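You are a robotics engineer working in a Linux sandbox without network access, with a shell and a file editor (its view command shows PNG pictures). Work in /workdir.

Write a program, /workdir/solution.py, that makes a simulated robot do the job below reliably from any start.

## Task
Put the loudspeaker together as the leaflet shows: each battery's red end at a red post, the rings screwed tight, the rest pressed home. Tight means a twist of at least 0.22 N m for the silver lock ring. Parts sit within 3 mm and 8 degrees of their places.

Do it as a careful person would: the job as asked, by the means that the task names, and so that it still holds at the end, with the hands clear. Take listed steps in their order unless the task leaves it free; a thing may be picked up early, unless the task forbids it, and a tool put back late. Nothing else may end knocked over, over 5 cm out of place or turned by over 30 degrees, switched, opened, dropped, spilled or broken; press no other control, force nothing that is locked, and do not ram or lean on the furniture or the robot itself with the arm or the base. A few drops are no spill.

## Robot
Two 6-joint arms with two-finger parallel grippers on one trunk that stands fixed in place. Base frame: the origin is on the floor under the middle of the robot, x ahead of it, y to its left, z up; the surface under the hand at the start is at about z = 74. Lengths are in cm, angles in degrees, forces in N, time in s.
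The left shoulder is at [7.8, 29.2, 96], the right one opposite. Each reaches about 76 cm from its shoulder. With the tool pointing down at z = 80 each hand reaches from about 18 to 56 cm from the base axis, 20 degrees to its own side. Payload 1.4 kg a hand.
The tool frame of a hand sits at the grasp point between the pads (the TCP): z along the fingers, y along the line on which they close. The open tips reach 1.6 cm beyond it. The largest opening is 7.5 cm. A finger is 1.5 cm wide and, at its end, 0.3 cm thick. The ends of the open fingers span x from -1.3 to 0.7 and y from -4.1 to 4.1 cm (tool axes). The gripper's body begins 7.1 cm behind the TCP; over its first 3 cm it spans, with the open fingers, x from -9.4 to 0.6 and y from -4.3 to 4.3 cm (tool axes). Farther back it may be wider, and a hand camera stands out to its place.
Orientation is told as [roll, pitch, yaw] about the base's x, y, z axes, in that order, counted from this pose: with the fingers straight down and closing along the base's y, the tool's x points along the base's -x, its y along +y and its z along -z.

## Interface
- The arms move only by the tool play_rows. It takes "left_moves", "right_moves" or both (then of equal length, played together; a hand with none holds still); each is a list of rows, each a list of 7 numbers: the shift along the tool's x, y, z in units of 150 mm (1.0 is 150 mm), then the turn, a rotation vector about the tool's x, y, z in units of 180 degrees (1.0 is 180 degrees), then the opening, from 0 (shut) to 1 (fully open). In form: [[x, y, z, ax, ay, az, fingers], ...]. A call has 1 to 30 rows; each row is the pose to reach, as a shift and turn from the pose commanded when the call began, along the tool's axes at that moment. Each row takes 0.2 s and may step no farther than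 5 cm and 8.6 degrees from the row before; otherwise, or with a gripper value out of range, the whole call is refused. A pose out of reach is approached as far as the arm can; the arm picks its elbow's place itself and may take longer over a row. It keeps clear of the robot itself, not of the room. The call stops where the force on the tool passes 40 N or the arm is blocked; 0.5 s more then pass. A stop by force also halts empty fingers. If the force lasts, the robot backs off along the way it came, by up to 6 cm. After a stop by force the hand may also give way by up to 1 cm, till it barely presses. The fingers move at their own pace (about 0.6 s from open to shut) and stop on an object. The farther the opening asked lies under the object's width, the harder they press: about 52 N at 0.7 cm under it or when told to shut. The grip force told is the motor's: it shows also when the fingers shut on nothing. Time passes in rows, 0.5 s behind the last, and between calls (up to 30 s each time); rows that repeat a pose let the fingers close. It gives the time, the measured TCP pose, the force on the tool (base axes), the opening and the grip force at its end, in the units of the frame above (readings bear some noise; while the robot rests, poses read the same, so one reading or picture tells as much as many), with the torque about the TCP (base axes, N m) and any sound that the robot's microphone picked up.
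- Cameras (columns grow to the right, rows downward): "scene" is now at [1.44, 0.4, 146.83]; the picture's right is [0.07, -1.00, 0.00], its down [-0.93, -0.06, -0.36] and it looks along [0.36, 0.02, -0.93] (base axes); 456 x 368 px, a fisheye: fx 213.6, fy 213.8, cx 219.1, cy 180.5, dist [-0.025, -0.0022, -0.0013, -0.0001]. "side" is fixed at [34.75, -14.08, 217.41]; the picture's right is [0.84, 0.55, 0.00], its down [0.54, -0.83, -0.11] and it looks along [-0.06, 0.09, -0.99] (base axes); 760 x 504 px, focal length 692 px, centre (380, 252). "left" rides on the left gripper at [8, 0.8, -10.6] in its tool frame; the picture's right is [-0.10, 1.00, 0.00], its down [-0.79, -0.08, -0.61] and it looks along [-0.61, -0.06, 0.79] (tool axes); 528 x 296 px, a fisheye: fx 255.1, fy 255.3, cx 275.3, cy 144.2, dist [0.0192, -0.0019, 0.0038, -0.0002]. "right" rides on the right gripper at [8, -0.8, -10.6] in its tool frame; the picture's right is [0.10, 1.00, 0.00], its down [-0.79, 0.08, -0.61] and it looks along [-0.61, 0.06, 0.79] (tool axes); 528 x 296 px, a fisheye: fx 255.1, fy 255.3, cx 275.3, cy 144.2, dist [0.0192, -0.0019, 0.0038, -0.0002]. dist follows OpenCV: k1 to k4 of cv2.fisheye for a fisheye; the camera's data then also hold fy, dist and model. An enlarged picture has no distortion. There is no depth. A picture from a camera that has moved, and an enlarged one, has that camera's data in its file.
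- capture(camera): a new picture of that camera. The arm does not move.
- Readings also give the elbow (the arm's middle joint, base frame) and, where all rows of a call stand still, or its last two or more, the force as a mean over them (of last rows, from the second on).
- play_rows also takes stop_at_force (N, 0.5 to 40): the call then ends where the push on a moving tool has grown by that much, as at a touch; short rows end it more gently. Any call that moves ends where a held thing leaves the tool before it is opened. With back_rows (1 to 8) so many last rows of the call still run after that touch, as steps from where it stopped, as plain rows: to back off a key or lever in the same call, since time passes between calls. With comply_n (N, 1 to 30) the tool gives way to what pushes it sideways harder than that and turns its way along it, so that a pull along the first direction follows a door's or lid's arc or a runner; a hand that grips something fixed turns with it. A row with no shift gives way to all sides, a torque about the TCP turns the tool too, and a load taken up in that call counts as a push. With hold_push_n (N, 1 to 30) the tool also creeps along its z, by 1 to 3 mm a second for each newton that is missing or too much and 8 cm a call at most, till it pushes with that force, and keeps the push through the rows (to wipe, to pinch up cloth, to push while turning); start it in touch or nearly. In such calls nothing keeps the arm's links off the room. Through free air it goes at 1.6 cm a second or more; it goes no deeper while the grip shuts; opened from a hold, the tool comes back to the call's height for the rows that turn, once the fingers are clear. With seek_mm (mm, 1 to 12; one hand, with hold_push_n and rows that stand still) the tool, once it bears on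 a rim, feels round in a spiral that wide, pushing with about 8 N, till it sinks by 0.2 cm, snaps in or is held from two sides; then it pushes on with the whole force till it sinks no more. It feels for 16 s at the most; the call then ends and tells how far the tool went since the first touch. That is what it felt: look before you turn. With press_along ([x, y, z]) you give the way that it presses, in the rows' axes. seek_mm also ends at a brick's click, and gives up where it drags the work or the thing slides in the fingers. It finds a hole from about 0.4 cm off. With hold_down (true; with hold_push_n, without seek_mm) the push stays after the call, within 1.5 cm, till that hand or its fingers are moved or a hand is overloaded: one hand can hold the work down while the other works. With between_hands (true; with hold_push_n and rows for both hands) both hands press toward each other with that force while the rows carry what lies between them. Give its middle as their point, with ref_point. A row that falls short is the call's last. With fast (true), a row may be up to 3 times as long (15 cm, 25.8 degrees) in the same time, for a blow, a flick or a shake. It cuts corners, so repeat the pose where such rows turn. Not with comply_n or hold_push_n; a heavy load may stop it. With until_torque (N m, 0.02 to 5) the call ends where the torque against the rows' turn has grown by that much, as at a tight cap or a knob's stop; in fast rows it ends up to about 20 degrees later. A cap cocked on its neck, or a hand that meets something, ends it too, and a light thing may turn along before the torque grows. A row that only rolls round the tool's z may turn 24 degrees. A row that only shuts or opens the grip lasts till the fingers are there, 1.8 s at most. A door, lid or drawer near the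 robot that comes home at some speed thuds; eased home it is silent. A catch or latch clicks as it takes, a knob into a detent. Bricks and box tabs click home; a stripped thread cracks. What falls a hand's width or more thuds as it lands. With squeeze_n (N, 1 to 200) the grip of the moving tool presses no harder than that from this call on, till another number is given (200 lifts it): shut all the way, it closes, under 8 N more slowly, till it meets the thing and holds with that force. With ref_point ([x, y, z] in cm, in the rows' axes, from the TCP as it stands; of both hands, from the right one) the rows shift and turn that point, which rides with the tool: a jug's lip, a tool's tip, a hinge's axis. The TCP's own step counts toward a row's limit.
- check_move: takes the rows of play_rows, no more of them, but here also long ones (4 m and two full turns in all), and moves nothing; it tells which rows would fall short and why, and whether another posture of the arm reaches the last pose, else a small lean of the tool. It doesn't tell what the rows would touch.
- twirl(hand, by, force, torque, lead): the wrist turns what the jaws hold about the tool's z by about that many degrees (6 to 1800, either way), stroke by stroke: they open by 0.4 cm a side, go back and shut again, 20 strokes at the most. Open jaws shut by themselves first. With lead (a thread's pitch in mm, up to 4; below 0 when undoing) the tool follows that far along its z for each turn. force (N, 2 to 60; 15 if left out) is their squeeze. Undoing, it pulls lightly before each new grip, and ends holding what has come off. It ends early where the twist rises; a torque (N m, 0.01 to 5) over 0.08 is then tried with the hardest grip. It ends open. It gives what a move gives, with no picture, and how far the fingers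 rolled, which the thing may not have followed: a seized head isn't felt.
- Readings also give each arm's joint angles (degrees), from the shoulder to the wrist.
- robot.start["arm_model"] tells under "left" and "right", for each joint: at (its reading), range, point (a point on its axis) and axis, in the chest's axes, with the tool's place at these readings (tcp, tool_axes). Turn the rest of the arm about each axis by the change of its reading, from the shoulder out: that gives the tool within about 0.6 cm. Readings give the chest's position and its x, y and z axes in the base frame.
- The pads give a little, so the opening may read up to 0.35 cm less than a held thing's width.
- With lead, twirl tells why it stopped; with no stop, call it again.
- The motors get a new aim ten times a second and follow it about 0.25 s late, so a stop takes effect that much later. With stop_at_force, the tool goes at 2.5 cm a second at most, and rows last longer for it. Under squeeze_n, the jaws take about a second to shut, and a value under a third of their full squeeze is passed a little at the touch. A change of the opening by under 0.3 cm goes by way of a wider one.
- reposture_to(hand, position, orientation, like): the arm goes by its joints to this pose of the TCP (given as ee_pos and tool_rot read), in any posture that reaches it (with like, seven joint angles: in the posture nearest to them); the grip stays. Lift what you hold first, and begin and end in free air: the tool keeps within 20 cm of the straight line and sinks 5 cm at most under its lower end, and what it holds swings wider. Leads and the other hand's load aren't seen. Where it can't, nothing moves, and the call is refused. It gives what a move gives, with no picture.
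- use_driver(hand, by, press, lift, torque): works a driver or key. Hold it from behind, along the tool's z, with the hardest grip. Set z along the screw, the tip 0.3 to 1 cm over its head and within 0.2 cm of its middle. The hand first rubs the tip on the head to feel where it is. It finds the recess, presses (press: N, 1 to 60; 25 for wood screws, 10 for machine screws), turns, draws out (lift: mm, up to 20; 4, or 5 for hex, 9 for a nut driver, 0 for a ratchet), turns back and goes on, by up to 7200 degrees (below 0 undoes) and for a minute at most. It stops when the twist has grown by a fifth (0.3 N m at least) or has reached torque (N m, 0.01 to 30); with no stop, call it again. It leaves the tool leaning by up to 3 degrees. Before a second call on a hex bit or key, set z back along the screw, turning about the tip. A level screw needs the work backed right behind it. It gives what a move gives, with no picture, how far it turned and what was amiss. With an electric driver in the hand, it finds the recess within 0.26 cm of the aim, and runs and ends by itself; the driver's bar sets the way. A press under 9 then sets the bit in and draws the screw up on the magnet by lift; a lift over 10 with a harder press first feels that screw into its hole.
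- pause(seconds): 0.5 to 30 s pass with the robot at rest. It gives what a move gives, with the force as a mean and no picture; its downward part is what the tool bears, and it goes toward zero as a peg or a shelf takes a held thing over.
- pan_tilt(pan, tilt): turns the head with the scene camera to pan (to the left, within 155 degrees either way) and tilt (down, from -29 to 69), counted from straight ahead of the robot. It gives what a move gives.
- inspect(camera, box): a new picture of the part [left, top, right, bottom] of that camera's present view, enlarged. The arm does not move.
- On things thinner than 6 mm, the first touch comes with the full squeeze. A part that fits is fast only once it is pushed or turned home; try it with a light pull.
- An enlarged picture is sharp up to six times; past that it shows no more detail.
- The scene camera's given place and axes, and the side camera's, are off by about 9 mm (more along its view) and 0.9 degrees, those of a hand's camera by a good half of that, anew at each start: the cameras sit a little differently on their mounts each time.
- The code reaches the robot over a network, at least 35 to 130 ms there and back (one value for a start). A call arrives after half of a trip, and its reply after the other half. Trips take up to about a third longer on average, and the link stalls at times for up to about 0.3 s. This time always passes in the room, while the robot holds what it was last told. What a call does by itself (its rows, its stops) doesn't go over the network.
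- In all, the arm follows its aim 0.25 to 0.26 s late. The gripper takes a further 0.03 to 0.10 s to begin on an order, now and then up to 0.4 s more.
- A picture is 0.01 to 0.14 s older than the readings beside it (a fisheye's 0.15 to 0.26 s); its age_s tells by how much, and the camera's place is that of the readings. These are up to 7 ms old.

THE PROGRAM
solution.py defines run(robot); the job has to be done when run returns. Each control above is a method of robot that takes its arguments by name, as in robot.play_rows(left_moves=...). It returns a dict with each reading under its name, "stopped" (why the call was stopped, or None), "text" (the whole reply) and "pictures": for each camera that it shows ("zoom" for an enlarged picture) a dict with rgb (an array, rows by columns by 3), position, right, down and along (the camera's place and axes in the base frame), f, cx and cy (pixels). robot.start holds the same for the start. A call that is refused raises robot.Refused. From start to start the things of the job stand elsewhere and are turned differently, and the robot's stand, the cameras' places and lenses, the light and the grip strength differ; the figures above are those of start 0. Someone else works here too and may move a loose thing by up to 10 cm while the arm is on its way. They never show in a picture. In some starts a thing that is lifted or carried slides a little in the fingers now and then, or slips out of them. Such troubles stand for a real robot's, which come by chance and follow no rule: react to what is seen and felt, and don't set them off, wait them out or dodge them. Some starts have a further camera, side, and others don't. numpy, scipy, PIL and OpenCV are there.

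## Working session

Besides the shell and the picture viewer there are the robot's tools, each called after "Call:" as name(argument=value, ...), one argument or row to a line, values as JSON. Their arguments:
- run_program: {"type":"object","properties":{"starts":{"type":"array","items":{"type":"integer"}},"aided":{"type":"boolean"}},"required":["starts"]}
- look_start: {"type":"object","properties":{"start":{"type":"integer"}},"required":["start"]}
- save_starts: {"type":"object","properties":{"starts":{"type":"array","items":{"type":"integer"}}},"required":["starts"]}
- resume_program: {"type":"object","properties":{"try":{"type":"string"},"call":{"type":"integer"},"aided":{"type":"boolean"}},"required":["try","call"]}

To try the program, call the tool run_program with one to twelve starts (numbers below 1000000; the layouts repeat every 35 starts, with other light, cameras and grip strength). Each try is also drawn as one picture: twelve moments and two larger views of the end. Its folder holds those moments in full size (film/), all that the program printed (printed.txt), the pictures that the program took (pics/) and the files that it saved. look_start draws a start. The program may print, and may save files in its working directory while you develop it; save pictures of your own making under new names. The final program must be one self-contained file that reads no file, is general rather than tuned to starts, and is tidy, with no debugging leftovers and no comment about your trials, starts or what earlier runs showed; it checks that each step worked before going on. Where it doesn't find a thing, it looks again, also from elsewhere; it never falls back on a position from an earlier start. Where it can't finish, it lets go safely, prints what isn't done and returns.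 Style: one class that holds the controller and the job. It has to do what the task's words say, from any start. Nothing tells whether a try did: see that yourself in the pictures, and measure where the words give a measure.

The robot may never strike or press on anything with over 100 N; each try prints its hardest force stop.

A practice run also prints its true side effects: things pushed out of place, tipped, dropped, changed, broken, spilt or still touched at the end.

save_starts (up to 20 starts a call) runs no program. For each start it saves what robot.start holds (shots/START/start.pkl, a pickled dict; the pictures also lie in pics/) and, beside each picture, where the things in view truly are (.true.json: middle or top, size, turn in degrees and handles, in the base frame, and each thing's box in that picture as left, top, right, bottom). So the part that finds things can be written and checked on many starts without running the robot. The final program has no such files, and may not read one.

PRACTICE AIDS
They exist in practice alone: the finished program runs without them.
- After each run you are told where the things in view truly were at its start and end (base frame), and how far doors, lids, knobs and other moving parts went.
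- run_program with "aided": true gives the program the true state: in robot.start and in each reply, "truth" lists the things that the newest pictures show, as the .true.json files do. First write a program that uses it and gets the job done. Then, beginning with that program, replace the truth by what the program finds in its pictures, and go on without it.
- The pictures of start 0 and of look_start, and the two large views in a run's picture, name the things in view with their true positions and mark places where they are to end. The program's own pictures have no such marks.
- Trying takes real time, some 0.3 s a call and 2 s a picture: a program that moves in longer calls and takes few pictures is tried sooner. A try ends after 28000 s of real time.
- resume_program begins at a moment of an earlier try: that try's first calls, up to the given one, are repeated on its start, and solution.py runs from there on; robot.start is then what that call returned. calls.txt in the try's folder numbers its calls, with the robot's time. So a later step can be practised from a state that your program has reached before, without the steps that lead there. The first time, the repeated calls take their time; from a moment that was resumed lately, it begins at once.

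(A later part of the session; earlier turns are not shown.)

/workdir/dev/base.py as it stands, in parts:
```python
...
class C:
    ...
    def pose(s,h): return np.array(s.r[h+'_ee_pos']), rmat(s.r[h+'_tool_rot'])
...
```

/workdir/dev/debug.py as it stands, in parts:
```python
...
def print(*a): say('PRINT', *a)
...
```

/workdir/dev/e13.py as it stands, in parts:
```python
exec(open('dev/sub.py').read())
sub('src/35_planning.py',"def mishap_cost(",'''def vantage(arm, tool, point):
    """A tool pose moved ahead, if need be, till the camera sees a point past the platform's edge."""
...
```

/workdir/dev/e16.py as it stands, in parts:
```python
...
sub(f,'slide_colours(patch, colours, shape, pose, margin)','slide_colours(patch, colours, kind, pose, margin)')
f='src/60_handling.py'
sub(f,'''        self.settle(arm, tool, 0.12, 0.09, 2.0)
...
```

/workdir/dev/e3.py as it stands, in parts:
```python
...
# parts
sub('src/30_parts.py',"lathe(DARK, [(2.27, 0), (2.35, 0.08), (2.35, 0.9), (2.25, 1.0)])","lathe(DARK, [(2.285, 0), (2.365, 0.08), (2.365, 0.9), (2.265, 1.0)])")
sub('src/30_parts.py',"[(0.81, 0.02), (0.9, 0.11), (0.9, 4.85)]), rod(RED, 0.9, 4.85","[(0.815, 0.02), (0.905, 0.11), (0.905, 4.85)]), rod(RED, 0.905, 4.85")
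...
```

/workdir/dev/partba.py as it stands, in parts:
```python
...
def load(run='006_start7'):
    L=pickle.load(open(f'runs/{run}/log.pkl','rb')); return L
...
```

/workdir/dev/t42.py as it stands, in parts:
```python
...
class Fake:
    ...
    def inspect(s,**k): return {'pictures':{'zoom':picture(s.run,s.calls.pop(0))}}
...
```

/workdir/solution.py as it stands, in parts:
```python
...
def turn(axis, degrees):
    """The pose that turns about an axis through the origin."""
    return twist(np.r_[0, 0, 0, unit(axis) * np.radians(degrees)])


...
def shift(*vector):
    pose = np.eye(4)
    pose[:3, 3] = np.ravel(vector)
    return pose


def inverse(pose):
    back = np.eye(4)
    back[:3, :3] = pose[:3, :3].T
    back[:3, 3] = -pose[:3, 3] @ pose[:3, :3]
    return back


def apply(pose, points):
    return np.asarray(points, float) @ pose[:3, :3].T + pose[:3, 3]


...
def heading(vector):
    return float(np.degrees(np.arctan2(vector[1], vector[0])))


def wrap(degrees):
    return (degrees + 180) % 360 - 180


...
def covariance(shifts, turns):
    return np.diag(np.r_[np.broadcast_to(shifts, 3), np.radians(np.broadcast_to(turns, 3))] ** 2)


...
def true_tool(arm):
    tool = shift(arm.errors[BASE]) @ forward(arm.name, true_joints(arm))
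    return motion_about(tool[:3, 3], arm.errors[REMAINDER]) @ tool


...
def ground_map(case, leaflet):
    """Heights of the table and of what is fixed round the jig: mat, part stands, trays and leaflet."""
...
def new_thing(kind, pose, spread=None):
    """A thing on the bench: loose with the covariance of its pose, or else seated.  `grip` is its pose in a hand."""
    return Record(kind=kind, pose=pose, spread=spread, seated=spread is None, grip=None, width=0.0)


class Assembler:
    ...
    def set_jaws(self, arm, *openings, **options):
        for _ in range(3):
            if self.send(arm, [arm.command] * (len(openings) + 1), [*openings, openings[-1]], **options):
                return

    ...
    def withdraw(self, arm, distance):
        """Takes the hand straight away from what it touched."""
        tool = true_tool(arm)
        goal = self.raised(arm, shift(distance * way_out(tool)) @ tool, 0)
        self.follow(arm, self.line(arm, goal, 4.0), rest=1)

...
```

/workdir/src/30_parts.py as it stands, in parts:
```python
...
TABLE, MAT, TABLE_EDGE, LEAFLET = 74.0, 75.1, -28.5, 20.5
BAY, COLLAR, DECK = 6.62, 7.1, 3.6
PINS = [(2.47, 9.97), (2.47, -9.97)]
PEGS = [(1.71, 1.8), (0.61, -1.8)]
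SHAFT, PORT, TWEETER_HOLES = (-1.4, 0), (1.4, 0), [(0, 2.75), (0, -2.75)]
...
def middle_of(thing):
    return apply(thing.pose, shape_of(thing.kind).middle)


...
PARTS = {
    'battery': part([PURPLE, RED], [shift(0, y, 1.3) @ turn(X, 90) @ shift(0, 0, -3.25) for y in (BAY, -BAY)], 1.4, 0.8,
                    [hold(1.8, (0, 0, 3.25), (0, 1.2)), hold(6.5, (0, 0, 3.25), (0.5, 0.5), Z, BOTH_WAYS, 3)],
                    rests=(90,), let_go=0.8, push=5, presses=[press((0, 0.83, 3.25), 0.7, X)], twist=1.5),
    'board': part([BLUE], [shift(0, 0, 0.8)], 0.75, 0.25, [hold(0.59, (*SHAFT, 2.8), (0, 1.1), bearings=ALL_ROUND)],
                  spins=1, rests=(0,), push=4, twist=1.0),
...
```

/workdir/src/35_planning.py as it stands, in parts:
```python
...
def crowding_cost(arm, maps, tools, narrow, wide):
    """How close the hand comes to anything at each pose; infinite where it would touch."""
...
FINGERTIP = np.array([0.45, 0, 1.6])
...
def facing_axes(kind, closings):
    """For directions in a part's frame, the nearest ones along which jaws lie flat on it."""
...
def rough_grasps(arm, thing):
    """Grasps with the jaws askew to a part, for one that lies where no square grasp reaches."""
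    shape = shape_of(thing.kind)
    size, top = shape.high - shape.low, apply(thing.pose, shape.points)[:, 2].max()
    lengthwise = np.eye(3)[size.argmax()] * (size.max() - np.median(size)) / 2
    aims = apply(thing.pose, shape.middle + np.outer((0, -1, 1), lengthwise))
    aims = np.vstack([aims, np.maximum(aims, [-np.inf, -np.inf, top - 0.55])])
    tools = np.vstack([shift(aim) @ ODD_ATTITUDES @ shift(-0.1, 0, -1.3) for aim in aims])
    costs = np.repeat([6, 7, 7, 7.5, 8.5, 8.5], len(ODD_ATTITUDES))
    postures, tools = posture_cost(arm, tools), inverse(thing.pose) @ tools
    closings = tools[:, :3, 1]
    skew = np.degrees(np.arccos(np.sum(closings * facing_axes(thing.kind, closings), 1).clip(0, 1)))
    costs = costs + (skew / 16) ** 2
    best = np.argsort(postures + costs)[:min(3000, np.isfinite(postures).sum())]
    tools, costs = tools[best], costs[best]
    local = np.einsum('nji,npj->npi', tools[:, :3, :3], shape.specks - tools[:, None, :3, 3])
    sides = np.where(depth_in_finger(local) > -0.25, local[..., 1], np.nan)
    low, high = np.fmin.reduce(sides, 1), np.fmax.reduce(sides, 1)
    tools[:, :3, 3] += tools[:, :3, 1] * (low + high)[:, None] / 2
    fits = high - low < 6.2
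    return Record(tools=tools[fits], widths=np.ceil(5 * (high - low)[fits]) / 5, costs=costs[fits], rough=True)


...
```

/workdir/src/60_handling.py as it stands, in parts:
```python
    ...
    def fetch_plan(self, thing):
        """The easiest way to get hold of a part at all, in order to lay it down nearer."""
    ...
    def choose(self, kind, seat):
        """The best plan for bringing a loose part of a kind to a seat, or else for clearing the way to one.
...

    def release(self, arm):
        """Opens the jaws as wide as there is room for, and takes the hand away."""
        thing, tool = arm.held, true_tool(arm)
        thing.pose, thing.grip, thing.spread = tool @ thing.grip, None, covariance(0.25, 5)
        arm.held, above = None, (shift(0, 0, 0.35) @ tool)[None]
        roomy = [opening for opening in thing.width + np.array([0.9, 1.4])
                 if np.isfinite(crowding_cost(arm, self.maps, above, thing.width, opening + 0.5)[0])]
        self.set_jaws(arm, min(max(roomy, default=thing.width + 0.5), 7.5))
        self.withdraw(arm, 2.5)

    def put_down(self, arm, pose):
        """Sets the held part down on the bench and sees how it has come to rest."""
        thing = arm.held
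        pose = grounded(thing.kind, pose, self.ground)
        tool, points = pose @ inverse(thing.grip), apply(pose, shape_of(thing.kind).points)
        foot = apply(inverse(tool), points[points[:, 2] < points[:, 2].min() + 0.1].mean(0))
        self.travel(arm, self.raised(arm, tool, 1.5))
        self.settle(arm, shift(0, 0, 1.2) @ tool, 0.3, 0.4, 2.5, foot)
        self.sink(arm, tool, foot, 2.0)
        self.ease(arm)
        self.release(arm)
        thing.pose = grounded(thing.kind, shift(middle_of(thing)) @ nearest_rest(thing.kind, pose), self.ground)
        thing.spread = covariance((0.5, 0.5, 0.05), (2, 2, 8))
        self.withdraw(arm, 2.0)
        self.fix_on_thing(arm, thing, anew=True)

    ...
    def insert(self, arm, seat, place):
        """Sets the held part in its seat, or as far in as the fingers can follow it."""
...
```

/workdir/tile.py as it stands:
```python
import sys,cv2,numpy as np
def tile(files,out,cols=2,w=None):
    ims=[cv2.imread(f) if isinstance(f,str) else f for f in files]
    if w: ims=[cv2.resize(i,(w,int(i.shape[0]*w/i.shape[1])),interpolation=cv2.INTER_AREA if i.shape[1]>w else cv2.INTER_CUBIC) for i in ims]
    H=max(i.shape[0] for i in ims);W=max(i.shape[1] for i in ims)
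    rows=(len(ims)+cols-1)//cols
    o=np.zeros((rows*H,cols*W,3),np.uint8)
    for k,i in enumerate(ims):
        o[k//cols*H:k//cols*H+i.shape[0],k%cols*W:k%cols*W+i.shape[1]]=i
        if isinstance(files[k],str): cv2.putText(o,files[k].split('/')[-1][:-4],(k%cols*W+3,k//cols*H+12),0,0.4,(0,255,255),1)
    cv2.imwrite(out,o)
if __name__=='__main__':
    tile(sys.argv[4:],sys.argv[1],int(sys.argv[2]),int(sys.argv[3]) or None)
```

View /workdir/v.png

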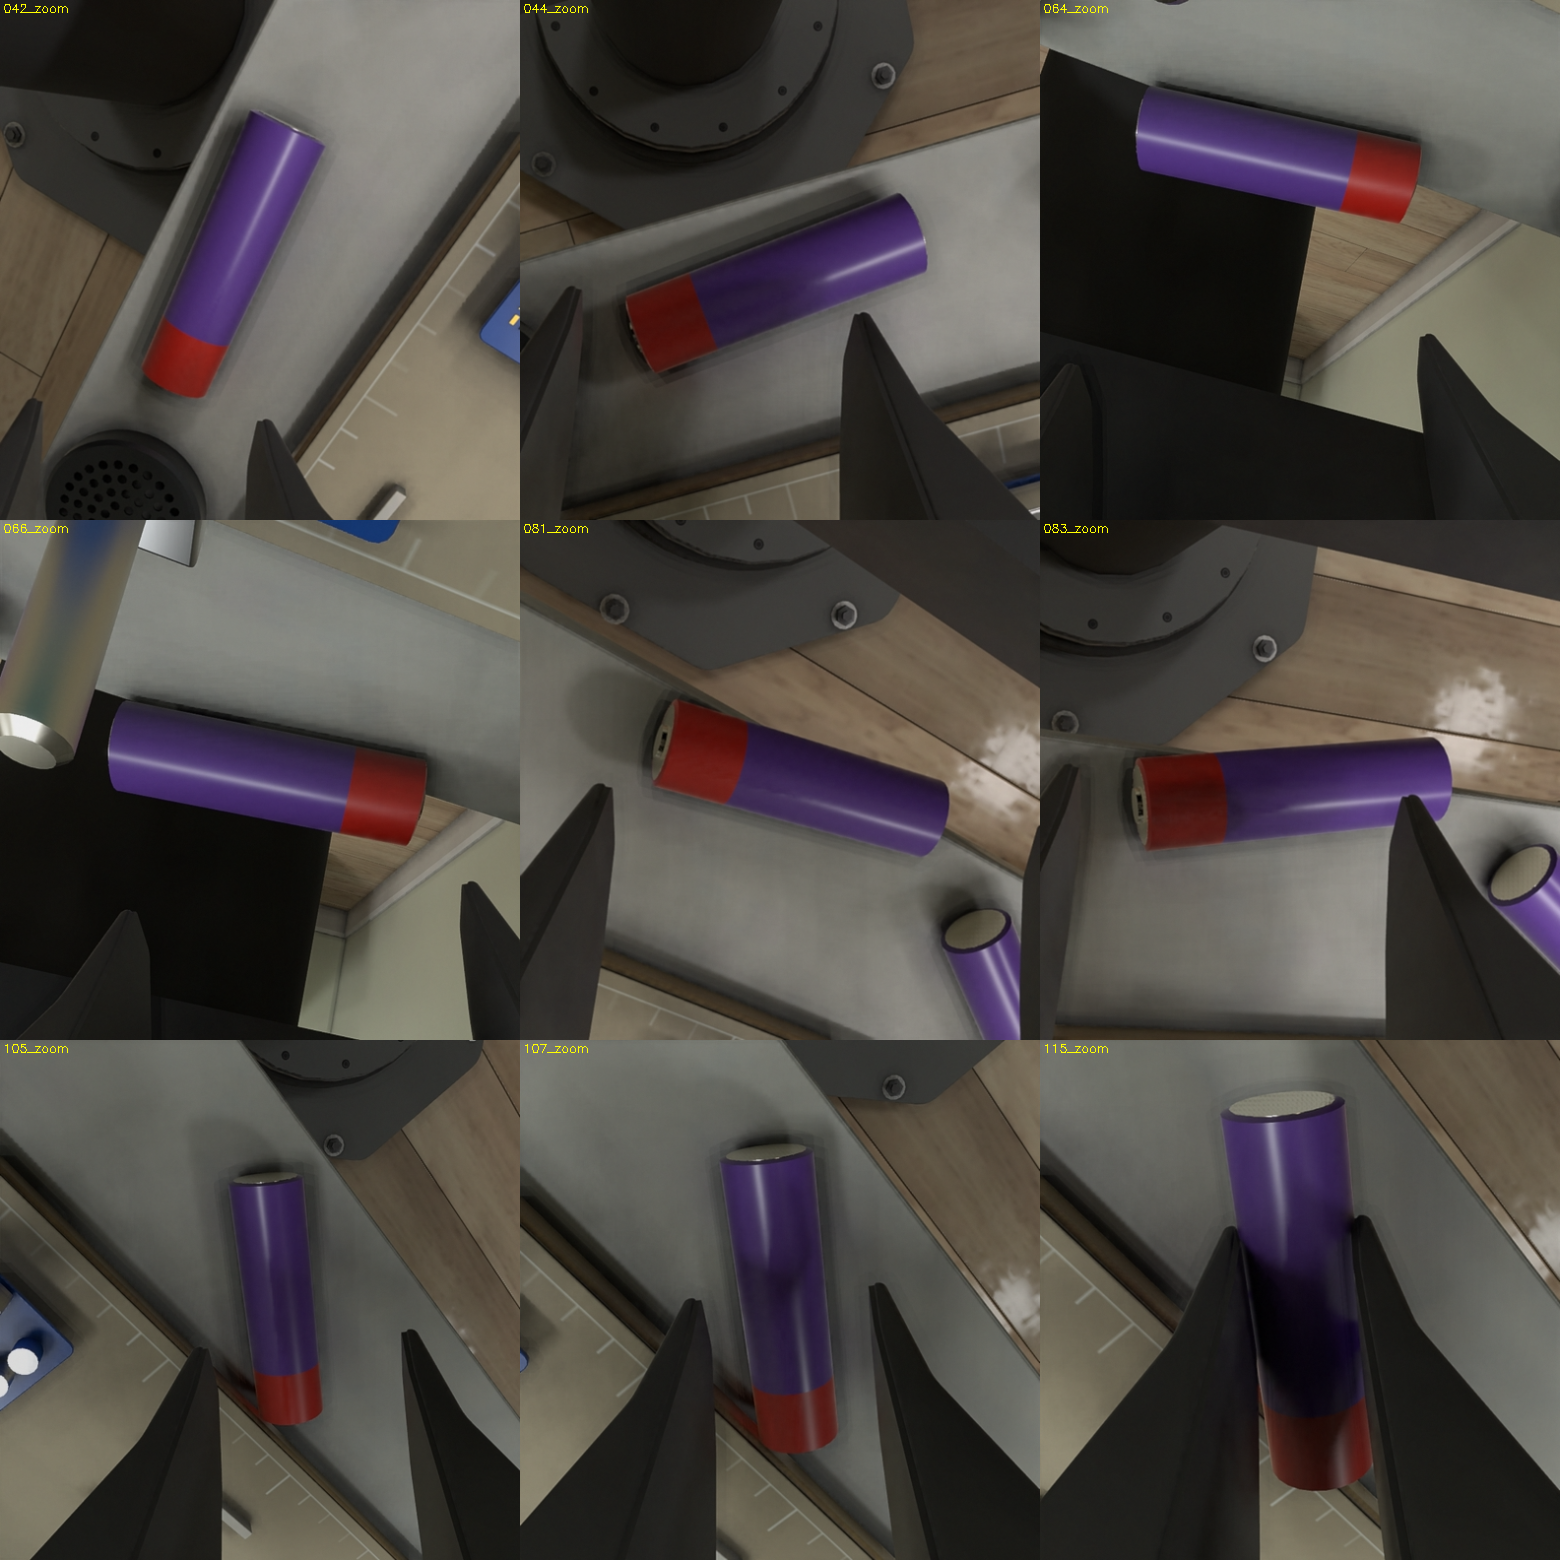

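View /workdir/v2.png

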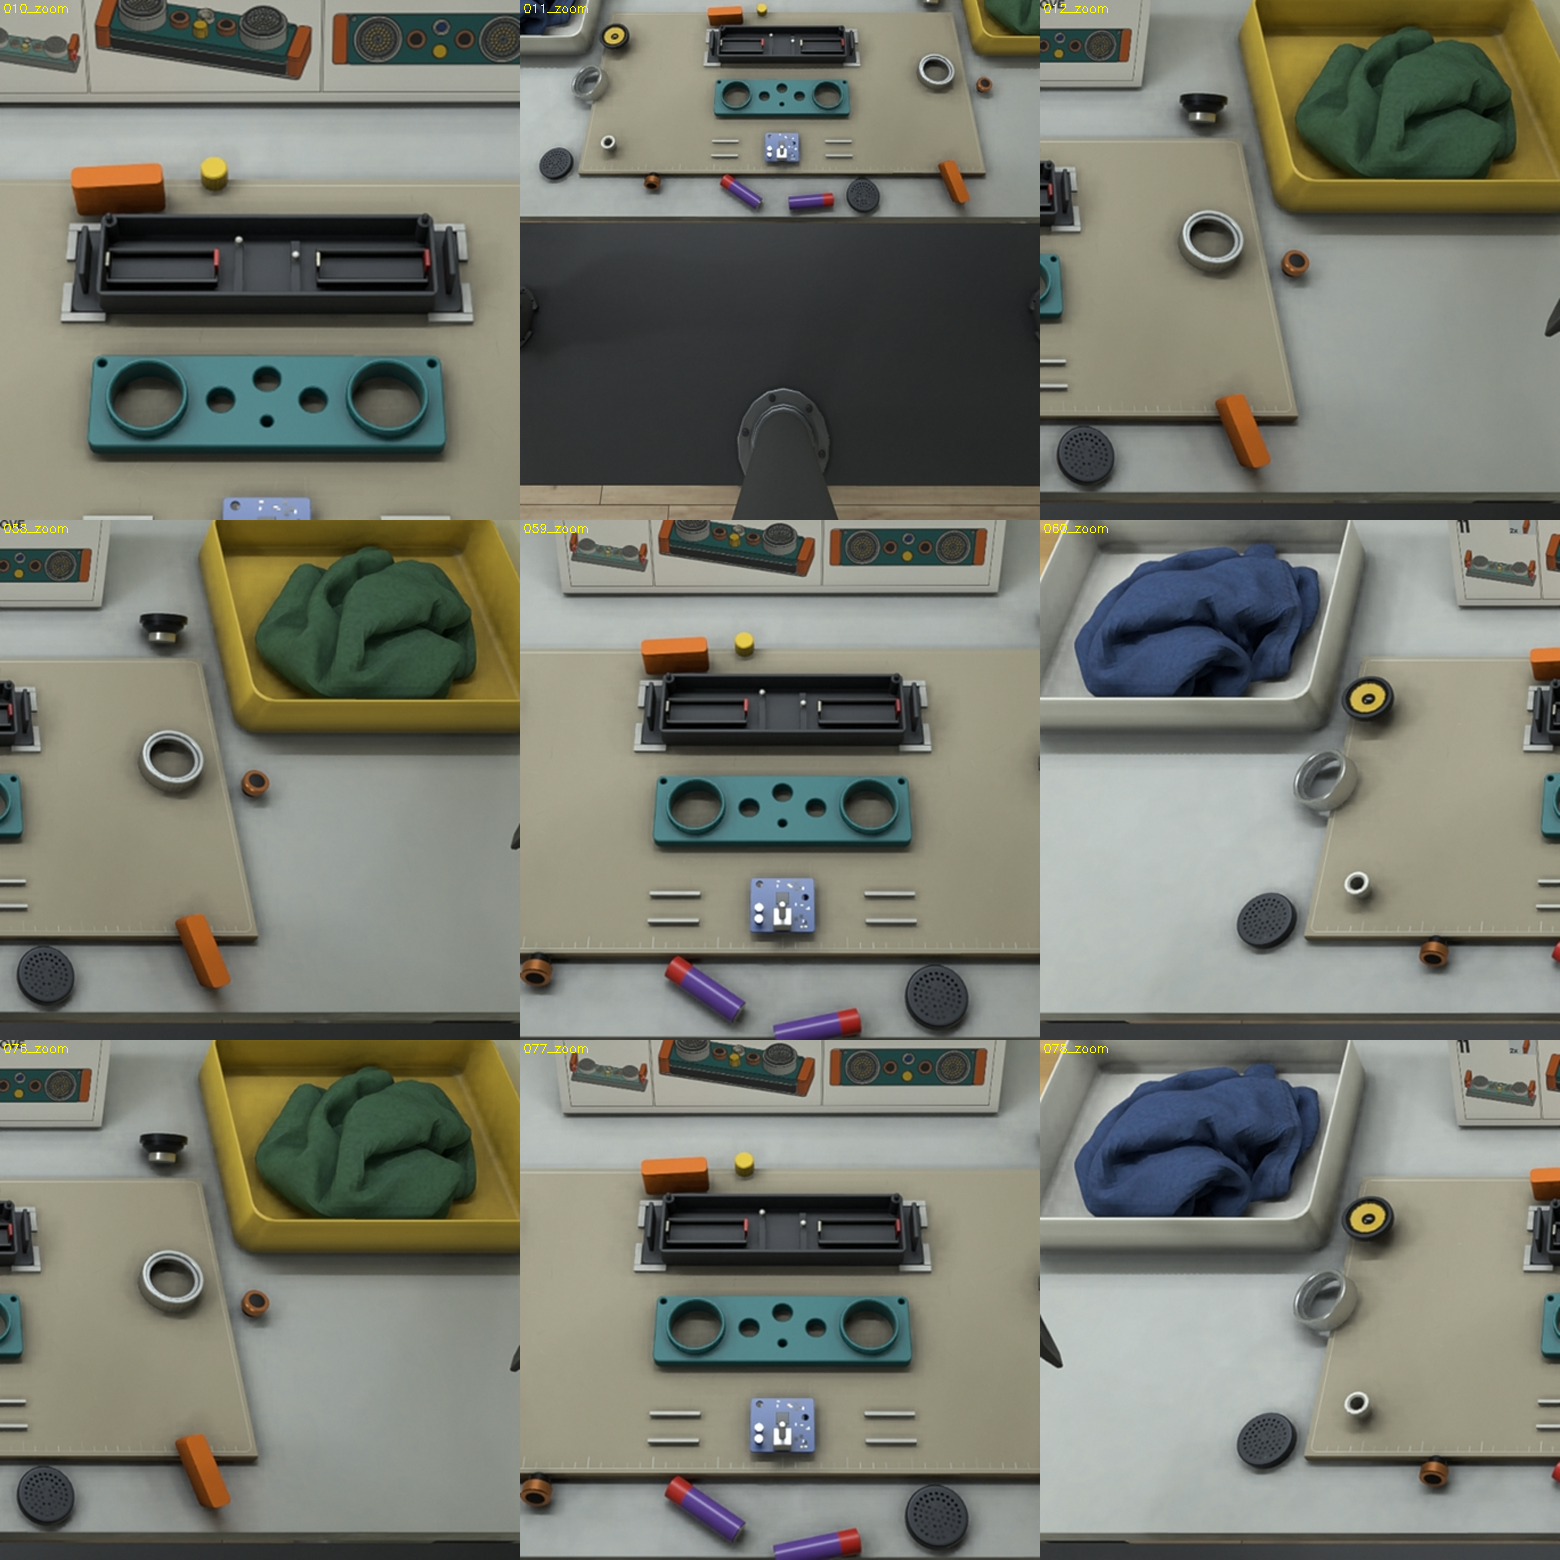

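```bash
cd /workdir && cat dev/debug.py | head -80; cat dev/cfg_far.py; grep -h "battery" runs/02[0-4]_start*/log.txt | grep -i "width\|pick\|plan" | head -30
```

```text
# ======== development only
import time, pickle, os, traceback, zlib, base64
np.set_printoptions(precision=2, suppress=True, linewidth=250)
DBG = Record(n=0, truth=[], t=0, t0=time.time(), calls=0, cpu=time.process_time(), job=None, last={}, keep=False)
LOGF, JLOG = open('log.txt', 'w'), open('joints.txt', 'w')
_print = print
def say(*a):
    s = ' '.join(map(str, a))
    while '  ' in s: s = s.replace('  ', ' ')
    _print(f'[{DBG.calls} {DBG.t:.0f}s]', s.replace('[ ', '[').replace(' ]', ']'), file=LOGF, flush=True)
def print(*a): say('PRINT', *a)
def deg(six): return np.r_[six[:3], np.degrees(six[3:])]
def attitude(T): return f'lean {np.degrees(np.arcsin(-T[2, 0])):.0f} roll {np.degrees(np.arcsin(T[2, 1])):.0f} yaw {wrap(heading(T[:3, 1]) - 90):.0f}'
class Spy:
    def __init__(s, robot):
        s.r = robot; s.Refused = robot.Refused; s.start = dict(robot.start)
        if 'left_ee_pos' not in s.start: s.start.update(s.pause(seconds=.5))
    def __getattr__(s, name):
        def call(**k):
            if time.time() - DBG.t0 > CFG.get('limit', 1e9): say('PRINT time limit'); raise SystemExit
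            try: r = getattr(s.r, name)(**k)
            except s.Refused as e:
                DBG.calls += 1; say('  !! refused', name, str(e)[:200]); raise
            DBG.calls += 1; DBG.t = r.get('t', DBG.t)
            if 'left_ee_pos' in r: DBG.last = r
            if r.get('truth'): DBG.truth = r['truth']
            for line in r['text'].split('\n'):
                if any(w in line for w in ('heard', 'out of reach', 'stopped')): say('  !!', line[:160])
            return r
        return call
def overlay(view, edges_at, pose, tag):
    im = (255 * (view.image[..., ::-1].clip(0, 255) / 255) ** .7).astype(np.uint8).copy()
    im[view.usable < .5] //= 2
    e = moved_edges(edges_at, pose, view.pose[:3, 3]); keep, px, n, w = project_edges(view, e)
    for u in px[::2]: cv2.circle(im, (int(u[0] * 16), int(u[1] * 16)), 8, (0, 0, 255), -1, cv2.LINE_AA, 4)
    cv2.putText(im, tag, (3, 14), 0, .5, (0, 255, 255)); return im
_fit = fit_pose; FITS = [[]]
def fit_pose(view, edges_at, *a, **k):
    r = _fit(view, edges_at, *a, **k)
    if len(FITS) > 1: FITS[-1].append((r, view, edges_at))
    return r
def watch(name, text, before=lambda *a, **k: None, picture=False):
    old = getattr(Assembler, name)
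    def new(self, *a, **k):
        FITS.append([]); b = before(self, *a, **k); line = ''; out = None
        try:
            out = old(self, *a, **k)
            try: line = text(self, b, out, *a, **k)
            except Exception: line = 'LOGERR ' + traceback.format_exc()[-300:]
            return out
        except Setback as e: line = 'X'; raise
        finally:
            fits = FITS.pop()
            if picture and fits:
                r, view, edges_at = max(fits, key=lambda f: f[0].merit); DBG.n += 1
                line = f'#{DBG.n} sup {r.support:.2f} m {r.merit:.2f}/{len(fits)} ' + line
                cv2.imwrite(f'f{DBG.n:03d}.jpg', overlay(view, edges_at, r.pose, f'{DBG.n} c{DBG.calls} {name} {r.support:.2f}'))
            if line: say(name, line)
    setattr(Assembler, name, new)
def world():
    c = DBG.job.case.pose
    return shift(round((c[0, 3] - 2.2) / 5) * 5 + 2.2, round((c[1, 3] - .2) / 5) * 5 + .2, MAT) @ inverse(c)
def truth_of(kind, near):
    c = [t for t in DBG.truth if kind in t['name']]; near = apply(world(), near)
    return min(c, key=lambda t: length(np.array(t['centre']) - near)) if c else None
def true_off(kind, near, point=None):
    t = truth_of(kind, near)
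    return f"T {np.array(t['centre']) - apply(world(), near if point is None else point)} tilt {t['tilt']} yaw {t['yaw']}" if t else 'T-'
def rel(p): return apply(inverse(DBG.job.case.pose), p).round(1)
def fread(arm): return np.array(DBG.last.get(arm.name + '_ft_force')).round(0)
watch('calibrate_mount', lambda s, b, o, arm, op: f'{arm.name} {arm.mount[:3, 3]}', picture=True)
watch('calibrate', lambda s, b, o, arm: f'{arm.name} {arm.errors[:15]} gains {arm.gains}')
watch('fix_on_kit', lambda s, b, o, arm, *a: f'{arm.name} {"" if o else "FAILED"} jump {deg(motion_between((0, 0, 1.5), b, true_tool(arm)))}', lambda s, arm, *a: true_tool(arm), True)
watch('fix_in_hand', lambda s, b, o, arm: f'{arm.held.kind} w {arm.width} change {deg(motion_between(shape_of(arm.held.kind).middle, b, arm.held.grip))}', lambda s, arm: arm.held.grip, True)
watch('fix_on_thing', lambda s, b, o, arm, t, **k: f'{t.kind} change {deg(motion_between(shape_of(t.kind).middle, b, inverse(true_tool(arm)) @ t.pose))} tilt {angle(t.pose[:3, 2], Z):.0f} {true_off(t.kind, middle_of(t))}',
      lambda s, arm, t, **k: inverse(true_tool(arm)) @ t.pose, True)
def _obs(s, b, o, arm, seat):
    t = arm.held; m = shape_of(t.kind).middle; pose = true_tool(arm) @ t.grip
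CFG.update(limit=720)
def main(job):
    job.prepare(); job.fetch_early()
    def far(t): p = middle_of(t); return np.hypot(p[0] - 6, abs(p[1]) - 30)
    for _ in range(4):
        todo = sorted([t for t in job.things if not t.seated and far(t) > 64], key=far)
        say('FAR', [(t.kind, round(far(t), 1)) for t in todo])
        if not todo: break
        dump(job, f'state{_}.pkl')
        plan = job.fetch_plan(todo[-1])
        if not np.isfinite(plan.cost): say('NO PLAN'); break
        try:
            if job.pick(plan): job.lay_down(plan.arm)
        except TROUBLES as e:
            job.note_setback(e); job.clear_hands(); job.survey(plan.thing.kind)
    job.clear_hands()
CFG['main'] = main
```

```bash
cd /workdir && grep -c "grip on the battery missed" runs/0{18,19,20,21,22,23,24,26}_start*/printed.txt | grep -v ":0"; python3 tile.py v.png 2 760 runs/026_start138/film/03_129s.png runs/026_start138/film/04_196s.png; head -60 runs/024_start71/log.txt | cut -c1-220
```

```text
runs/026_start138/printed.txt:2
[9 11s] find_case #1 sup 0.85 m 0.85/4 [58.07 -0.18 75.1] yaw 0.1 gains [0.89 0.9 1.01]
[12 11s] search_bench missing [] 
[14 38s] calibrate_mount #2 sup 0.99 m 0.97/3 left [8.32 1.15 -10.93]
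[16 43s] fix_on_kit #3 sup 0.79 m 0.76/11 left jump [0.59 0.07 -0.36 3.83 1.67 -1.97]
[18 48s] fix_on_kit #4 sup 0.79 m 0.77/11 left jump [0.13 0.23 0.17 0.44 0.2 0.68]
[20 53s] fix_on_kit #5 sup 0.74 m 0.73/11 left jump [-0.05 0.05 -0.18 -0.07 0.44 -0.19]
[21 58s] calibrate left [-0.55 0.19 -0.03 2.46 1.39 -2.04 0. 0.06 -0.03 0.2 0.35 0.08 1.58 -0.54 0.07] gains [1.02 1.01 1.09]
[23 60s] calibrate_mount #6 sup 0.99 m 0.98/3 right [8.21 -0.83 -11.22]
[25 64s] fix_on_kit #7 sup 0.83 m 0.83/5 right jump [0.47 -0.01 0.29 0.92 -1.26 0.28]
[27 69s] fix_on_kit #8 sup 0.80 m 0.80/11 right jump [0.08 -0.03 0.11 -0.19 -0.1 -0.17]
[29 73s] fix_on_kit #9 sup 0.82 m 0.82/1 right jump [-0.03 -0.09 -0.06 -0.04 -0.05 0.13]
[30 78s] calibrate right [0.08 -0.05 -0.08 -1.43 -0.05 0.14 0. -0.02 -0.04 0.06 0.33 -0.02 -0.01 -0.48 -0.] gains [0.81 0.8 0.85]
[32 90s] fix_on_thing #10 sup 0.85 m 0.84/17 bumper change [-0.11 -0.11 0.12 1.55 0.47 -0.15] tilt 0 T-
[34 93s] fix_on_thing #11 sup 0.94 m 0.86/1 bumper change [0.03 -0.01 -0.02 0.01 0.16 -0.03] tilt 0 T-
[34 93s] settle 0 err [0.03 -0.03 -0.18 0.08 0.06 0.04]
[37 97s] settle 2 err [-0.03 -0.03 -0.06 0.61 0.56 0.41]
[41 102s] fix_in_hand #12 sup 0.91 m 0.90/1 bumper w 5.74 change [-0.01 -0.01 -0.06 0.09 4.81 -0.05]
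[41 102s] pick right cost 7.8 w 5.8 STOPOVER from [10. -11.9 0.5] tilt 0 pick lean 48 roll 0 yaw -20 place False
[43 108s] settle 0 err [-0.13 -0.07 -0.01 0.32 0.38 -0.]
[44 110s] bear 0N h 0.80 off [-0.09 -0.09] F [-4. -4. 3.]
[45 111s] bear 0N h 0.55 off [0.1 0.01] F [-2. -2. 3.]
[46 112s] bear 0N h 0.53 off [0.34 0.15] F [0. -1. 3.]
[47 113s] bear 2N h -0.05 off [-0.11 -0.06] F [-1. -2. 5.]
[48 114s] bear 2N h -0.08 off [-0.07 -0.04] F [-1. -1. 6.]
[53 120s] fix_on_thing #13 sup 0.96 m 0.95/2 bumper change [-0.14 -0.03 0.16 0.16 0.12 -0.17] tilt 0 T-
[53 120s] put_down done at [-8.1 -17.8 -0.] tilt 0 lean 52 roll -0 yaw -60
[55 129s] fix_on_thing #14 sup 0.77 m 0.77/8 tweeter change [-0.06 0.05 -0.08 -0.83 -0.57 -0.81] tilt 0 T-
[57 132s] fix_on_thing #15 sup 0.90 m 0.66/1 tweeter change [-0.04 -0. 0. -0.18 0.19 -0.09] tilt 0 T-
[58 133s] settle 1 err [-0.14 -0.02 0.07 -0.03 0.22 -0.16]
[60 136s] settle 1 err [-0.01 0.05 -0.02 -0.16 -0.02 0.06]
[64 141s] fix_in_hand #16 sup 0.82 m 0.81/1 tweeter w 2.12 change [-0.12 0.01 -0.02 -0.03 -0.43 0.11]
[64 141s] pick right cost 8.2 w 2.3 STOPOVER from [9.1 -3.7 -0.1] tilt 0 pick lean 48 roll -0 yaw 21 place False
[69 152s] settle 3 err [-0.3 0.02 -0.18 -0.14 0.21 0.31]
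[70 153s] bear 0N h 0.73 off [0.05 -0.1] F [-6. -10. 2.]
[71 154s] bear 0N h 0.89 off [-0.06 0.24] F [-0. -1. 3.]
[72 155s] bear 2N h 0.36 off [-0.04 -0.12] F [1. 1. 4.]
[73 156s] bear 2N h 0.33 off [-0.19 -0.02] F [-0. 1. 6.]
[78 163s] fix_on_thing #17 sup 0.88 m 0.88/8 tweeter change [-0.46 -0.19 -0.25 -0.4 -0.86 0.39] tilt 1 T-
[78 163s] put_down done at [-19. 24.2 -0.] tilt 0 lean 47 roll -0 yaw 40
[81 177s] fix_on_thing #18 sup 0.60 m 0.60/37 X
[81 177s] pick X
[81 177s] PRINT Setback: the tube is not where it was.
[88 188s] search_bench missing ['tube'] 
[88 188s] search_bench missing ['tube'] 
[90 221s] survey tube [array([10.8, -1.6, -0.2])] cpu 36
[94 236s] fix_on_thing #19 sup 0.58 m 0.58/16 tube change [0.18 -1.95 0.5 -32. -9.27 -33.03] tilt 83 T-
[96 242s] fix_on_thing #20 sup 0.67 m 0.67/7 tube change [0.1 0.06 0.04 -0.38 0.25 0.5] tilt 82 T-
[96 242s] settle 0 err [-0.26 -0.06 -0.01 -0.98 0.41 0.06]
[103 253s] settle 6 err [0.45 0.02 2.08 1.52 -2.15 0.56]
[105 258s] pick X
[105 258s] PRINT Setback: the grip on the tube missed.
[109 263s] renew_command right after 14 moved [0.02 0.11 -0.19 0.48 0. -0.]
[114 268s] search_bench missing [] 
[114 268s] survey tube [array([1.4, -11.5, 1.3])] cpu 10
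[114 268s] ===== STEP 0 battery real 562 cpu 100
[114 268s] choose left cost 11.6 w 1.8 final from [-17.8 8.5 1.] tilt 92 pick lean 10 roll 0 yaw -89 place lean 12 roll 10 yaw -90 cpu 1
[115 281s] renew_command left after 13 moved [0.3 -0.08 -0.05 -0.09 0. -0.4]
[117 285s] fix_on_thing #21 sup 0.69 m 0.69/23 battery change [0.09 -0.11 -0.09 0.33 -1.17 1.37] tilt 91 T-
[119 288s] fix_on_thing #22 sup 0.67 m 0.66/8 battery change [-0.06 -0.09 -0.02 0.17 0.37 -0.22] tilt 91 T-
[119 288s] settle 0 err [0.06 0.07 0.26 -0.68 -0.02 -0.42]
```

```bash
cd /workdir && export OMP_NUM_THREADS=1 OPENBLAS_NUM_THREADS=1 && grep -h "choose\|] pick\|PRINT" runs/*_start33/log.txt | head -8 | cut -c1-200
python3 - <<'E'
import re
p='src/35_planning.py'; s=open(p).read()
s=s.replace("""    fits = high - low < 6.2
""","""    squared_up = np.linalg.norm(facing_axes(thing.kind, tools[:, :3, 1]) * size, axis=1)
    fits = np.maximum(high - low, squared_up) < 6.2
""")
open(p,'w').write(s)
p='src/60_handling.py'; s=open(p).read()
old=s[s.index("    def release(self, arm):"):s.index("    def put_down(")]
new='''    def release(self, arm):
        """Opens the jaws as wide as there is room for, and takes the hand away.

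        Between the case's walls they open only a little, lest they hold the case from within.
        """
        thing, tool = arm.held, true_tool(arm)
        thing.pose, thing.grip, thing.spread = tool @ thing.grip, None, covariance(0.25, 5)
        arm.held, above = None, (shift(0, 0, 0.35) @ tool)[None]
        walled_in = np.all(np.abs(apply(inverse(self.case.pose) @ tool, FINGERTIP)) < CASE_ROOM)
        roomy = [opening for opening in thing.width + np.array([0.7] if walled_in else [0.9, 1.4])
                 if np.isfinite(crowding_cost(arm, self.maps, above, thing.width, opening + 0.5)[0])]
        self.set_jaws(arm, min(max(roomy, default=thing.width + 0.5), 7.5))
        self.withdraw(arm, 2.5)

'''
open(p,'w').write(s.replace(old,new))
p='src/30_parts.py'; s=open(p).read()
s=s.replace("BAY, COLLAR, DECK = 6.62, 7.1, 3.6\n","BAY, COLLAR, DECK = 6.62, 7.1, 3.6\nCASE_ROOM = (2.72, 10.24, 2.38)  # how far the hollow of the case reaches from its origin\n")
open(p,'w').write(s)
E
cp solution.py dev/old/solution_025.py; cat src/*.py > /tmp/sol_new.py; cp solution.py /tmp/sol_old.py
cat > /tmp/t138.py <<'E'
import sys, json, time, importlib, numpy as np
from PIL import Image
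sys.path.insert(0,'/tmp')
S=importlib.import_module(sys.argv[1]); globals().update({k:v for k,v in vars(S).items() if not k.startswith('__')})
import pickle,glob
start=pickle.load(open(sorted(glob.glob('/workdir/shots/*/start.pkl'))[0],'rb'))
class R: pass
r=R(); r.start=start
job=Assembler(r)
case=shift(47.2,0.2,MAT); job.case=new_thing('case',case); job.things=[job.case]
try: job.ground=ground_map(case, 20.5)
except Exception as e:
    import inspect; print(inspect.getsource(ground_map), inspect.getsource(leaflet_foot)); raise
job.steps=[(k,case@s) for k,sp in PARTS.items() for s in sp.seats]
def bat(x,y,yaw): return new_thing('battery',shift(x,y,74.9)@turn(Z,yaw)@turn(Y,90)@shift(0,0,-3.25),covariance(.3,3))
dx=float(sys.argv[2])
b=bat(21.7+dx,-4.0,-82)
job.things+=[b,bat(23.2,6.2,55),new_thing('grille',shift(22.6,-11.5,74),covariance(.3,3)),new_thing('board',shift(29.4,.7,75.9),covariance(.3,3)),new_thing('baffle',shift(37.7,.2,75.1),covariance(.3,3))]
def show(p):
    if not np.isfinite(p.cost): return 'none'
    T=p.thing.pose@p.spin@p.grasp
    return f"{p.arm.name} y {middle_of(p.thing)[1]:.1f} cost {p.cost:.1f} w {p.width} rough {p.way.grasps.rough} final {p.final} closing-vs-axis {np.degrees(np.arccos(abs(p.grasp[2,1]))):.0f} lean {np.degrees(np.arcsin(-T[2,0])):.0f} roll {np.degrees(np.arcsin(T[2,1])):.0f} yaw {wrap(heading(T[:3,1])-90):.0f}"
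print(sys.argv[1:],'choose',show(job.choose(*job.steps[0])))
print(sys.argv[1:],'fetch',show(job.fetch_plan(b)))
E
for m in sol_old sol_new; do for d in 0 -0.7; do timeout 80 python3 /tmp/t138.py $m $d & done; done; wait
```

```text
[30 86s] choose left cost 23.1 w 1.8 STOPOVER ROUGH from [-25.6 -4.2 -0.2] tilt 89 pick lean 5 roll -24 yaw -82 place False cpu 26
[41 133s] pick left cost 24.0 w 1.8 STOPOVER ROUGH from [-25.7 -4.2 -0.2] tilt 88 pick lean 10 roll -24 yaw -84 place False
[55 152s] choose left cost 8.0 w 1.8 final from [-13.6 19.6 0.9] tilt 89 pick lean 7 roll -0 yaw -91 place lean 6 roll -0 yaw -90 cpu 2
[66 168s] pick left cost 8.0 w 1.8 final from [-13.6 19.6 0.9] tilt 89 pick lean 7 roll 1 yaw -91 place lean 6 roll -0 yaw -90
[92 197s] choose right cost 21.5 w 1.8 final from [-24.1 5.9 -0.1] tilt 88 pick lean -10 roll 5 yaw 56 place lean -12 roll -0 yaw -90 cpu 0
[110 231s] pick right cost 16.6 w 1.8 final from [-24.3 6. 0.2] tilt 89 pick lean -4 roll 15 yaw 57 place lean -6 roll -0 yaw -90
[153 287s] choose right cost 3.0 w 0.59 final from [-17.9 -0. 2.8] tilt 1 pick lean 18 roll -1 yaw 90 place lean 18 roll 0 yaw 90 cpu 1
[163 303s] pick right cost 2.9 w 0.59 final from [-17.9 0.2 2.9] tilt 0 pick lean 18 roll 0 yaw 75 place lean 18 roll 0 yaw 75
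def ground_map(case, leaflet):
    """Heights of the table and of what is fixed round the jig: mat, part stands, trays and leaflet."""
    cells = np.stack(np.meshgrid(*map(np.arange, MAP_SIZE), indexing='ij'), -1)
    points = np.dstack([(cells + 0.5) * CELL + MAP_CORNER, np.zeros(MAP_SIZE)])
    x, y, _ = np.moveaxis(apply(inverse(case), points), -1, 0)
    ground = np.full(MAP_SIZE, TABLE, np.float32)
    for (near, far), (inner, outer), top in FIXTURES:
        ground[(x > near) & (x < far) & (np.abs(y) >= inner) & (np.abs(y) < outer)] = MAT + top
    behind, aside, _ = np.moveaxis(apply(inverse(leaflet), points), -1, 0)
    return np.maximum(ground, (TABLE + (3 * behind + 1).clip(0, 30)) * (np.abs(aside) < LEAFLET + 1.5)).astype(np.float32)
 def leaflet_foot(views, case):
    """The frame, x pointing away, of the dark line on which the leaflet leans behind the case."""
    grey = contrast_scale(plan_view(views)[0]).mean(2)
    ridge = np.minimum(np.roll(grey, 3, 0), np.roll(grey, -3, 0)) - grey
    yaws = np.arange(-15, 15.1, 0.5)
    lines = [case @ shift(x, 0, 0) @ turn(Z, yaw) for x in np.arange(10, 26, STEP) for yaw in yaws]

    def darkness(lines, spots):
        points = np.array([apply(line, np.outer(spots, Y)) for line in lines])
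        return sample(ridge, ((points - PLAN_GRID[0, 0]) / STEP)[..., 1::-1])

    strength = np.percentile(darkness(lines, np.arange(-12, 12.1)), 35, axis=1)
    near = (strength >= 0.6 * strength.max()).argmax()
    line = lines[near + strength[near:near + 3 * len(yaws)].argmax()]
    lines = [line @ shift(0, y, 0) for y in range(-14, 15)]
    return lines[darkness(lines, np.arange(-LEAFLET, LEAFLET)).clip(0, strength.max()).mean(1).argmax()]

def ground_map(case, leaflet):
    """Heights of the table and of what is fixed round the jig: mat, part stands, trays and leaflet."""
    cells = np.stack(np.meshgrid(*map(np.arange, MAP_SIZE), indexing='ij'), -1)
    points = np.dstack([(cells + 0.5) * CELL + MAP_CORNER, np.zeros(MAP_SIZE)])
    x, y, _ = np.moveaxis(apply(inverse(case), points), -1, 0)
    ground = np.full(MAP_SIZE, TABLE, np.float32)
    for (near, far), (inner, outer), top in FIXTURES:
        ground[(x > near) & (x < far) & (np.abs(y) >= inner) & (np.abs(y) < outer)] = MAT + top
    behind, aside, _ = np.moveaxis(apply(inverse(leaflet), points), -1, 0)
    return np.maximum(ground, (TABLE + (3 * behind + 1).clip(0, 30)) * (np.abs(aside) < LEAFLET + 1.5)).astype(np.float32)
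 def leaflet_foot(views, case):
    """The frame, x pointing away, of the dark line on which the leaflet leans behind the case."""
    grey = contrast_scale(plan_view(views)[0]).mean(2)
    ridge = np.minimum(np.roll(grey, 3, 0), np.roll(grey, -3, 0)) - grey
    yaws = np.arange(-15, 15.1, 0.5)
    lines = [case @ shift(x, 0, 0) @ turn(Z, yaw) for x in np.arange(10, 26, STEP) for yaw in yaws]

    def darkness(lines, spots):
        points = np.array([apply(line, np.outer(spots, Y)) for line in lines])
        return sample(ridge, ((points - PLAN_GRID[0, 0]) / STEP)[..., 1::-1])

    strength = np.percentile(darkness(lines, np.arange(-12, 12.1)), 35, axis=1)
    near = (strength >= 0.6 * strength.max()).argmax()
    line = lines[near + strength[near:near + 3 * len(yaws)].argmax()]
    lines = [line @ shift(0, y, 0) for y in range(-14, 15)]
    return lines[darkness(lines, np.arange(-LEAFLET, LEAFLET)).clip(0, strength.max()).mean(1).argmax()]

def ground_map(case, leaflet):
    """Heights of the table and of what is fixed round the jig: mat, part stands, trays and leaflet."""
    cells = np.stack(np.meshgrid(*map(np.arange, MAP_SIZE), indexing='ij'), -1)
    points = np.dstack([(cells + 0.5) * CELL + MAP_CORNER, np.zeros(MAP_SIZE)])
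    x, y, _ = np.moveaxis(apply(inverse(case), points), -1, 0)
    ground = np.full(MAP_SIZE, TABLE, np.float32)
    for (near, far), (inner, outer), top in FIXTURES:
        ground[(x > near) & (x < far) & (np.abs(y) >= inner) & (np.abs(y) < outer)] = MAT + top
    behind, aside, _ = np.moveaxis(apply(inverse(leaflet), points), -1, 0)
    return np.maximum(ground, (TABLE + (3 * behind + 1).clip(0, 30)) * (np.abs(aside) < LEAFLET + 1.5)).astype(np.float32)
 def leaflet_foot(views, case):
    """The frame, x pointing away, of the dark line on which the leaflet leans behind the case."""
    grey = contrast_scale(plan_view(views)[0]).mean(2)
    ridge = np.minimum(np.roll(grey, 3, 0), np.roll(grey, -3, 0)) - grey
    yaws = np.arange(-15, 15.1, 0.5)
    lines = [case @ shift(x, 0, 0) @ turn(Z, yaw) for x in np.arange(10, 26, STEP) for yaw in yaws]

    def darkness(lines, spots):
        points = np.array([apply(line, np.outer(spots, Y)) for line in lines])
        return sample(ridge, ((points - PLAN_GRID[0, 0]) / STEP)[..., 1::-1])

    strength = np.percentile(darkness(lines, np.arange(-12, 12.1)), 35, axis=1)
    near = (strength >= 0.6 * strength.max()).argmax()
    line = lines[near + strength[near:near + 3 * len(yaws)].argmax()]
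    lines = [line @ shift(0, y, 0) for y in range(-14, 15)]
    return lines[darkness(lines, np.arange(-LEAFLET, LEAFLET)).clip(0, strength.max()).mean(1).argmax()]

def ground_map(case, leaflet):
    """Heights of the table and of what is fixed round the jig: mat, part stands, trays and leaflet."""
    cells = np.stack(np.meshgrid(*map(np.arange, MAP_SIZE), indexing='ij'), -1)
    points = np.dstack([(cells + 0.5) * CELL + MAP_CORNER, np.zeros(MAP_SIZE)])
    x, y, _ = np.moveaxis(apply(inverse(case), points), -1, 0)
    ground = np.full(MAP_SIZE, TABLE, np.float32)
    for (near, far), (inner, outer), top in FIXTURES:
        ground[(x > near) & (x < far) & (np.abs(y) >= inner) & (np.abs(y) < outer)] = MAT + top
    behind, aside, _ = np.moveaxis(apply(inverse(leaflet), points), -1, 0)
    return np.maximum(ground, (TABLE + (3 * behind + 1).clip(0, 30)) * (np.abs(aside) < LEAFLET + 1.5)).astype(np.float32)
 def leaflet_foot(views, case):
    """The frame, x pointing away, of the dark line on which the leaflet leans behind the case."""
    grey = contrast_scale(plan_view(views)[0]).mean(2)
    ridge = np.minimum(np.roll(grey, 3, 0), np.roll(grey, -3, 0)) - grey
    yaws = np.arange(-15, 15.1, 0.5)
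    lines = [case @ shift(x, 0, 0) @ turn(Z, yaw) for x in np.arange(10, 26, STEP) for yaw in yaws]

    def darkness(lines, spots):
        points = np.array([apply(line, np.outer(spots, Y)) for line in lines])
        return sample(ridge, ((points - PLAN_GRID[0, 0]) / STEP)[..., 1::-1])

    strength = np.percentile(darkness(lines, np.arange(-12, 12.1)), 35, axis=1)
    near = (strength >= 0.6 * strength.max()).argmax()
    line = lines[near + strength[near:near + 3 * len(yaws)].argmax()]
    lines = [line @ shift(0, y, 0) for y in range(-14, 15)]
    return lines[darkness(lines, np.arange(-LEAFLET, LEAFLET)).clip(0, strength.max()).mean(1).argmax()]

Traceback (most recent call last):
  File "/tmp/t138.py", line 11, in <module>
    try: job.ground=ground_map(case, 20.5)
                    ~~~~~~~~~~^^^^^^^^^^^^
  File "/tmp/sol_old.py", line 1438, in ground_map
    behind, aside, _ = np.moveaxis(apply(inverse(leaflet), points), -1, 0)
                                         ~~~~~~~^^^^^^^^^
  File "/tmp/sol_old.py", line 45, in inverse
    back[:3, :3] = pose[:3, :3].T
                   ~~~~^^^^^^^^
TypeError: 'float' object is not subscriptable
Traceback (most recent call last):
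  File "/tmp/t138.py", line 11, in <module>
    try: job.ground=ground_map(case, 20.5)
                    ~~~~~~~~~~^^^^^^^^^^^^
  File "/tmp/sol_new.py", line 1440, in ground_map
    behind, aside, _ = np.moveaxis(apply(inverse(leaflet), points), -1, 0)
                                         ~~~~~~~^^^^^^^^^
  File "/tmp/sol_new.py", line 45, in inverse
    back[:3, :3] = pose[:3, :3].T
                   ~~~~^^^^^^^^
TypeError: 'float' object is not subscriptable
Traceback (most recent call last):
Traceback (most recent call last):
  File "/tmp/t138.py", line 11, in <module>
    try: job.ground=ground_map(case, 20.5)
                    ~~~~~~~~~~^^^^^^^^^^^^
  File "/tmp/sol_old.py", line 1438, in ground_map
    behind, aside, _ = np.moveaxis(apply(inverse(leaflet), points), -1, 0)
                                         ~~~~~~~^^^^^^^^^
  File "/tmp/sol_old.py", line 45, in inverse
    back[:3, :3] = pose[:3, :3].T
                   ~~~~^^^^^^^^
TypeError: 'float' object is not subscriptable
  File "/tmp/t138.py", line 11, in <module>
    try: job.ground=ground_map(case, 20.5)
                    ~~~~~~~~~~^^^^^^^^^^^^
  File "/tmp/sol_new.py", line 1440, in ground_map
    behind, aside, _ = np.moveaxis(apply(inverse(leaflet), points), -1, 0)
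                                         ~~~~~~~^^^^^^^^^
  File "/tmp/sol_new.py", line 45, in inverse
    back[:3, :3] = pose[:3, :3].T
                   ~~~~^^^^^^^^
TypeError: 'float' object is not subscriptable
```

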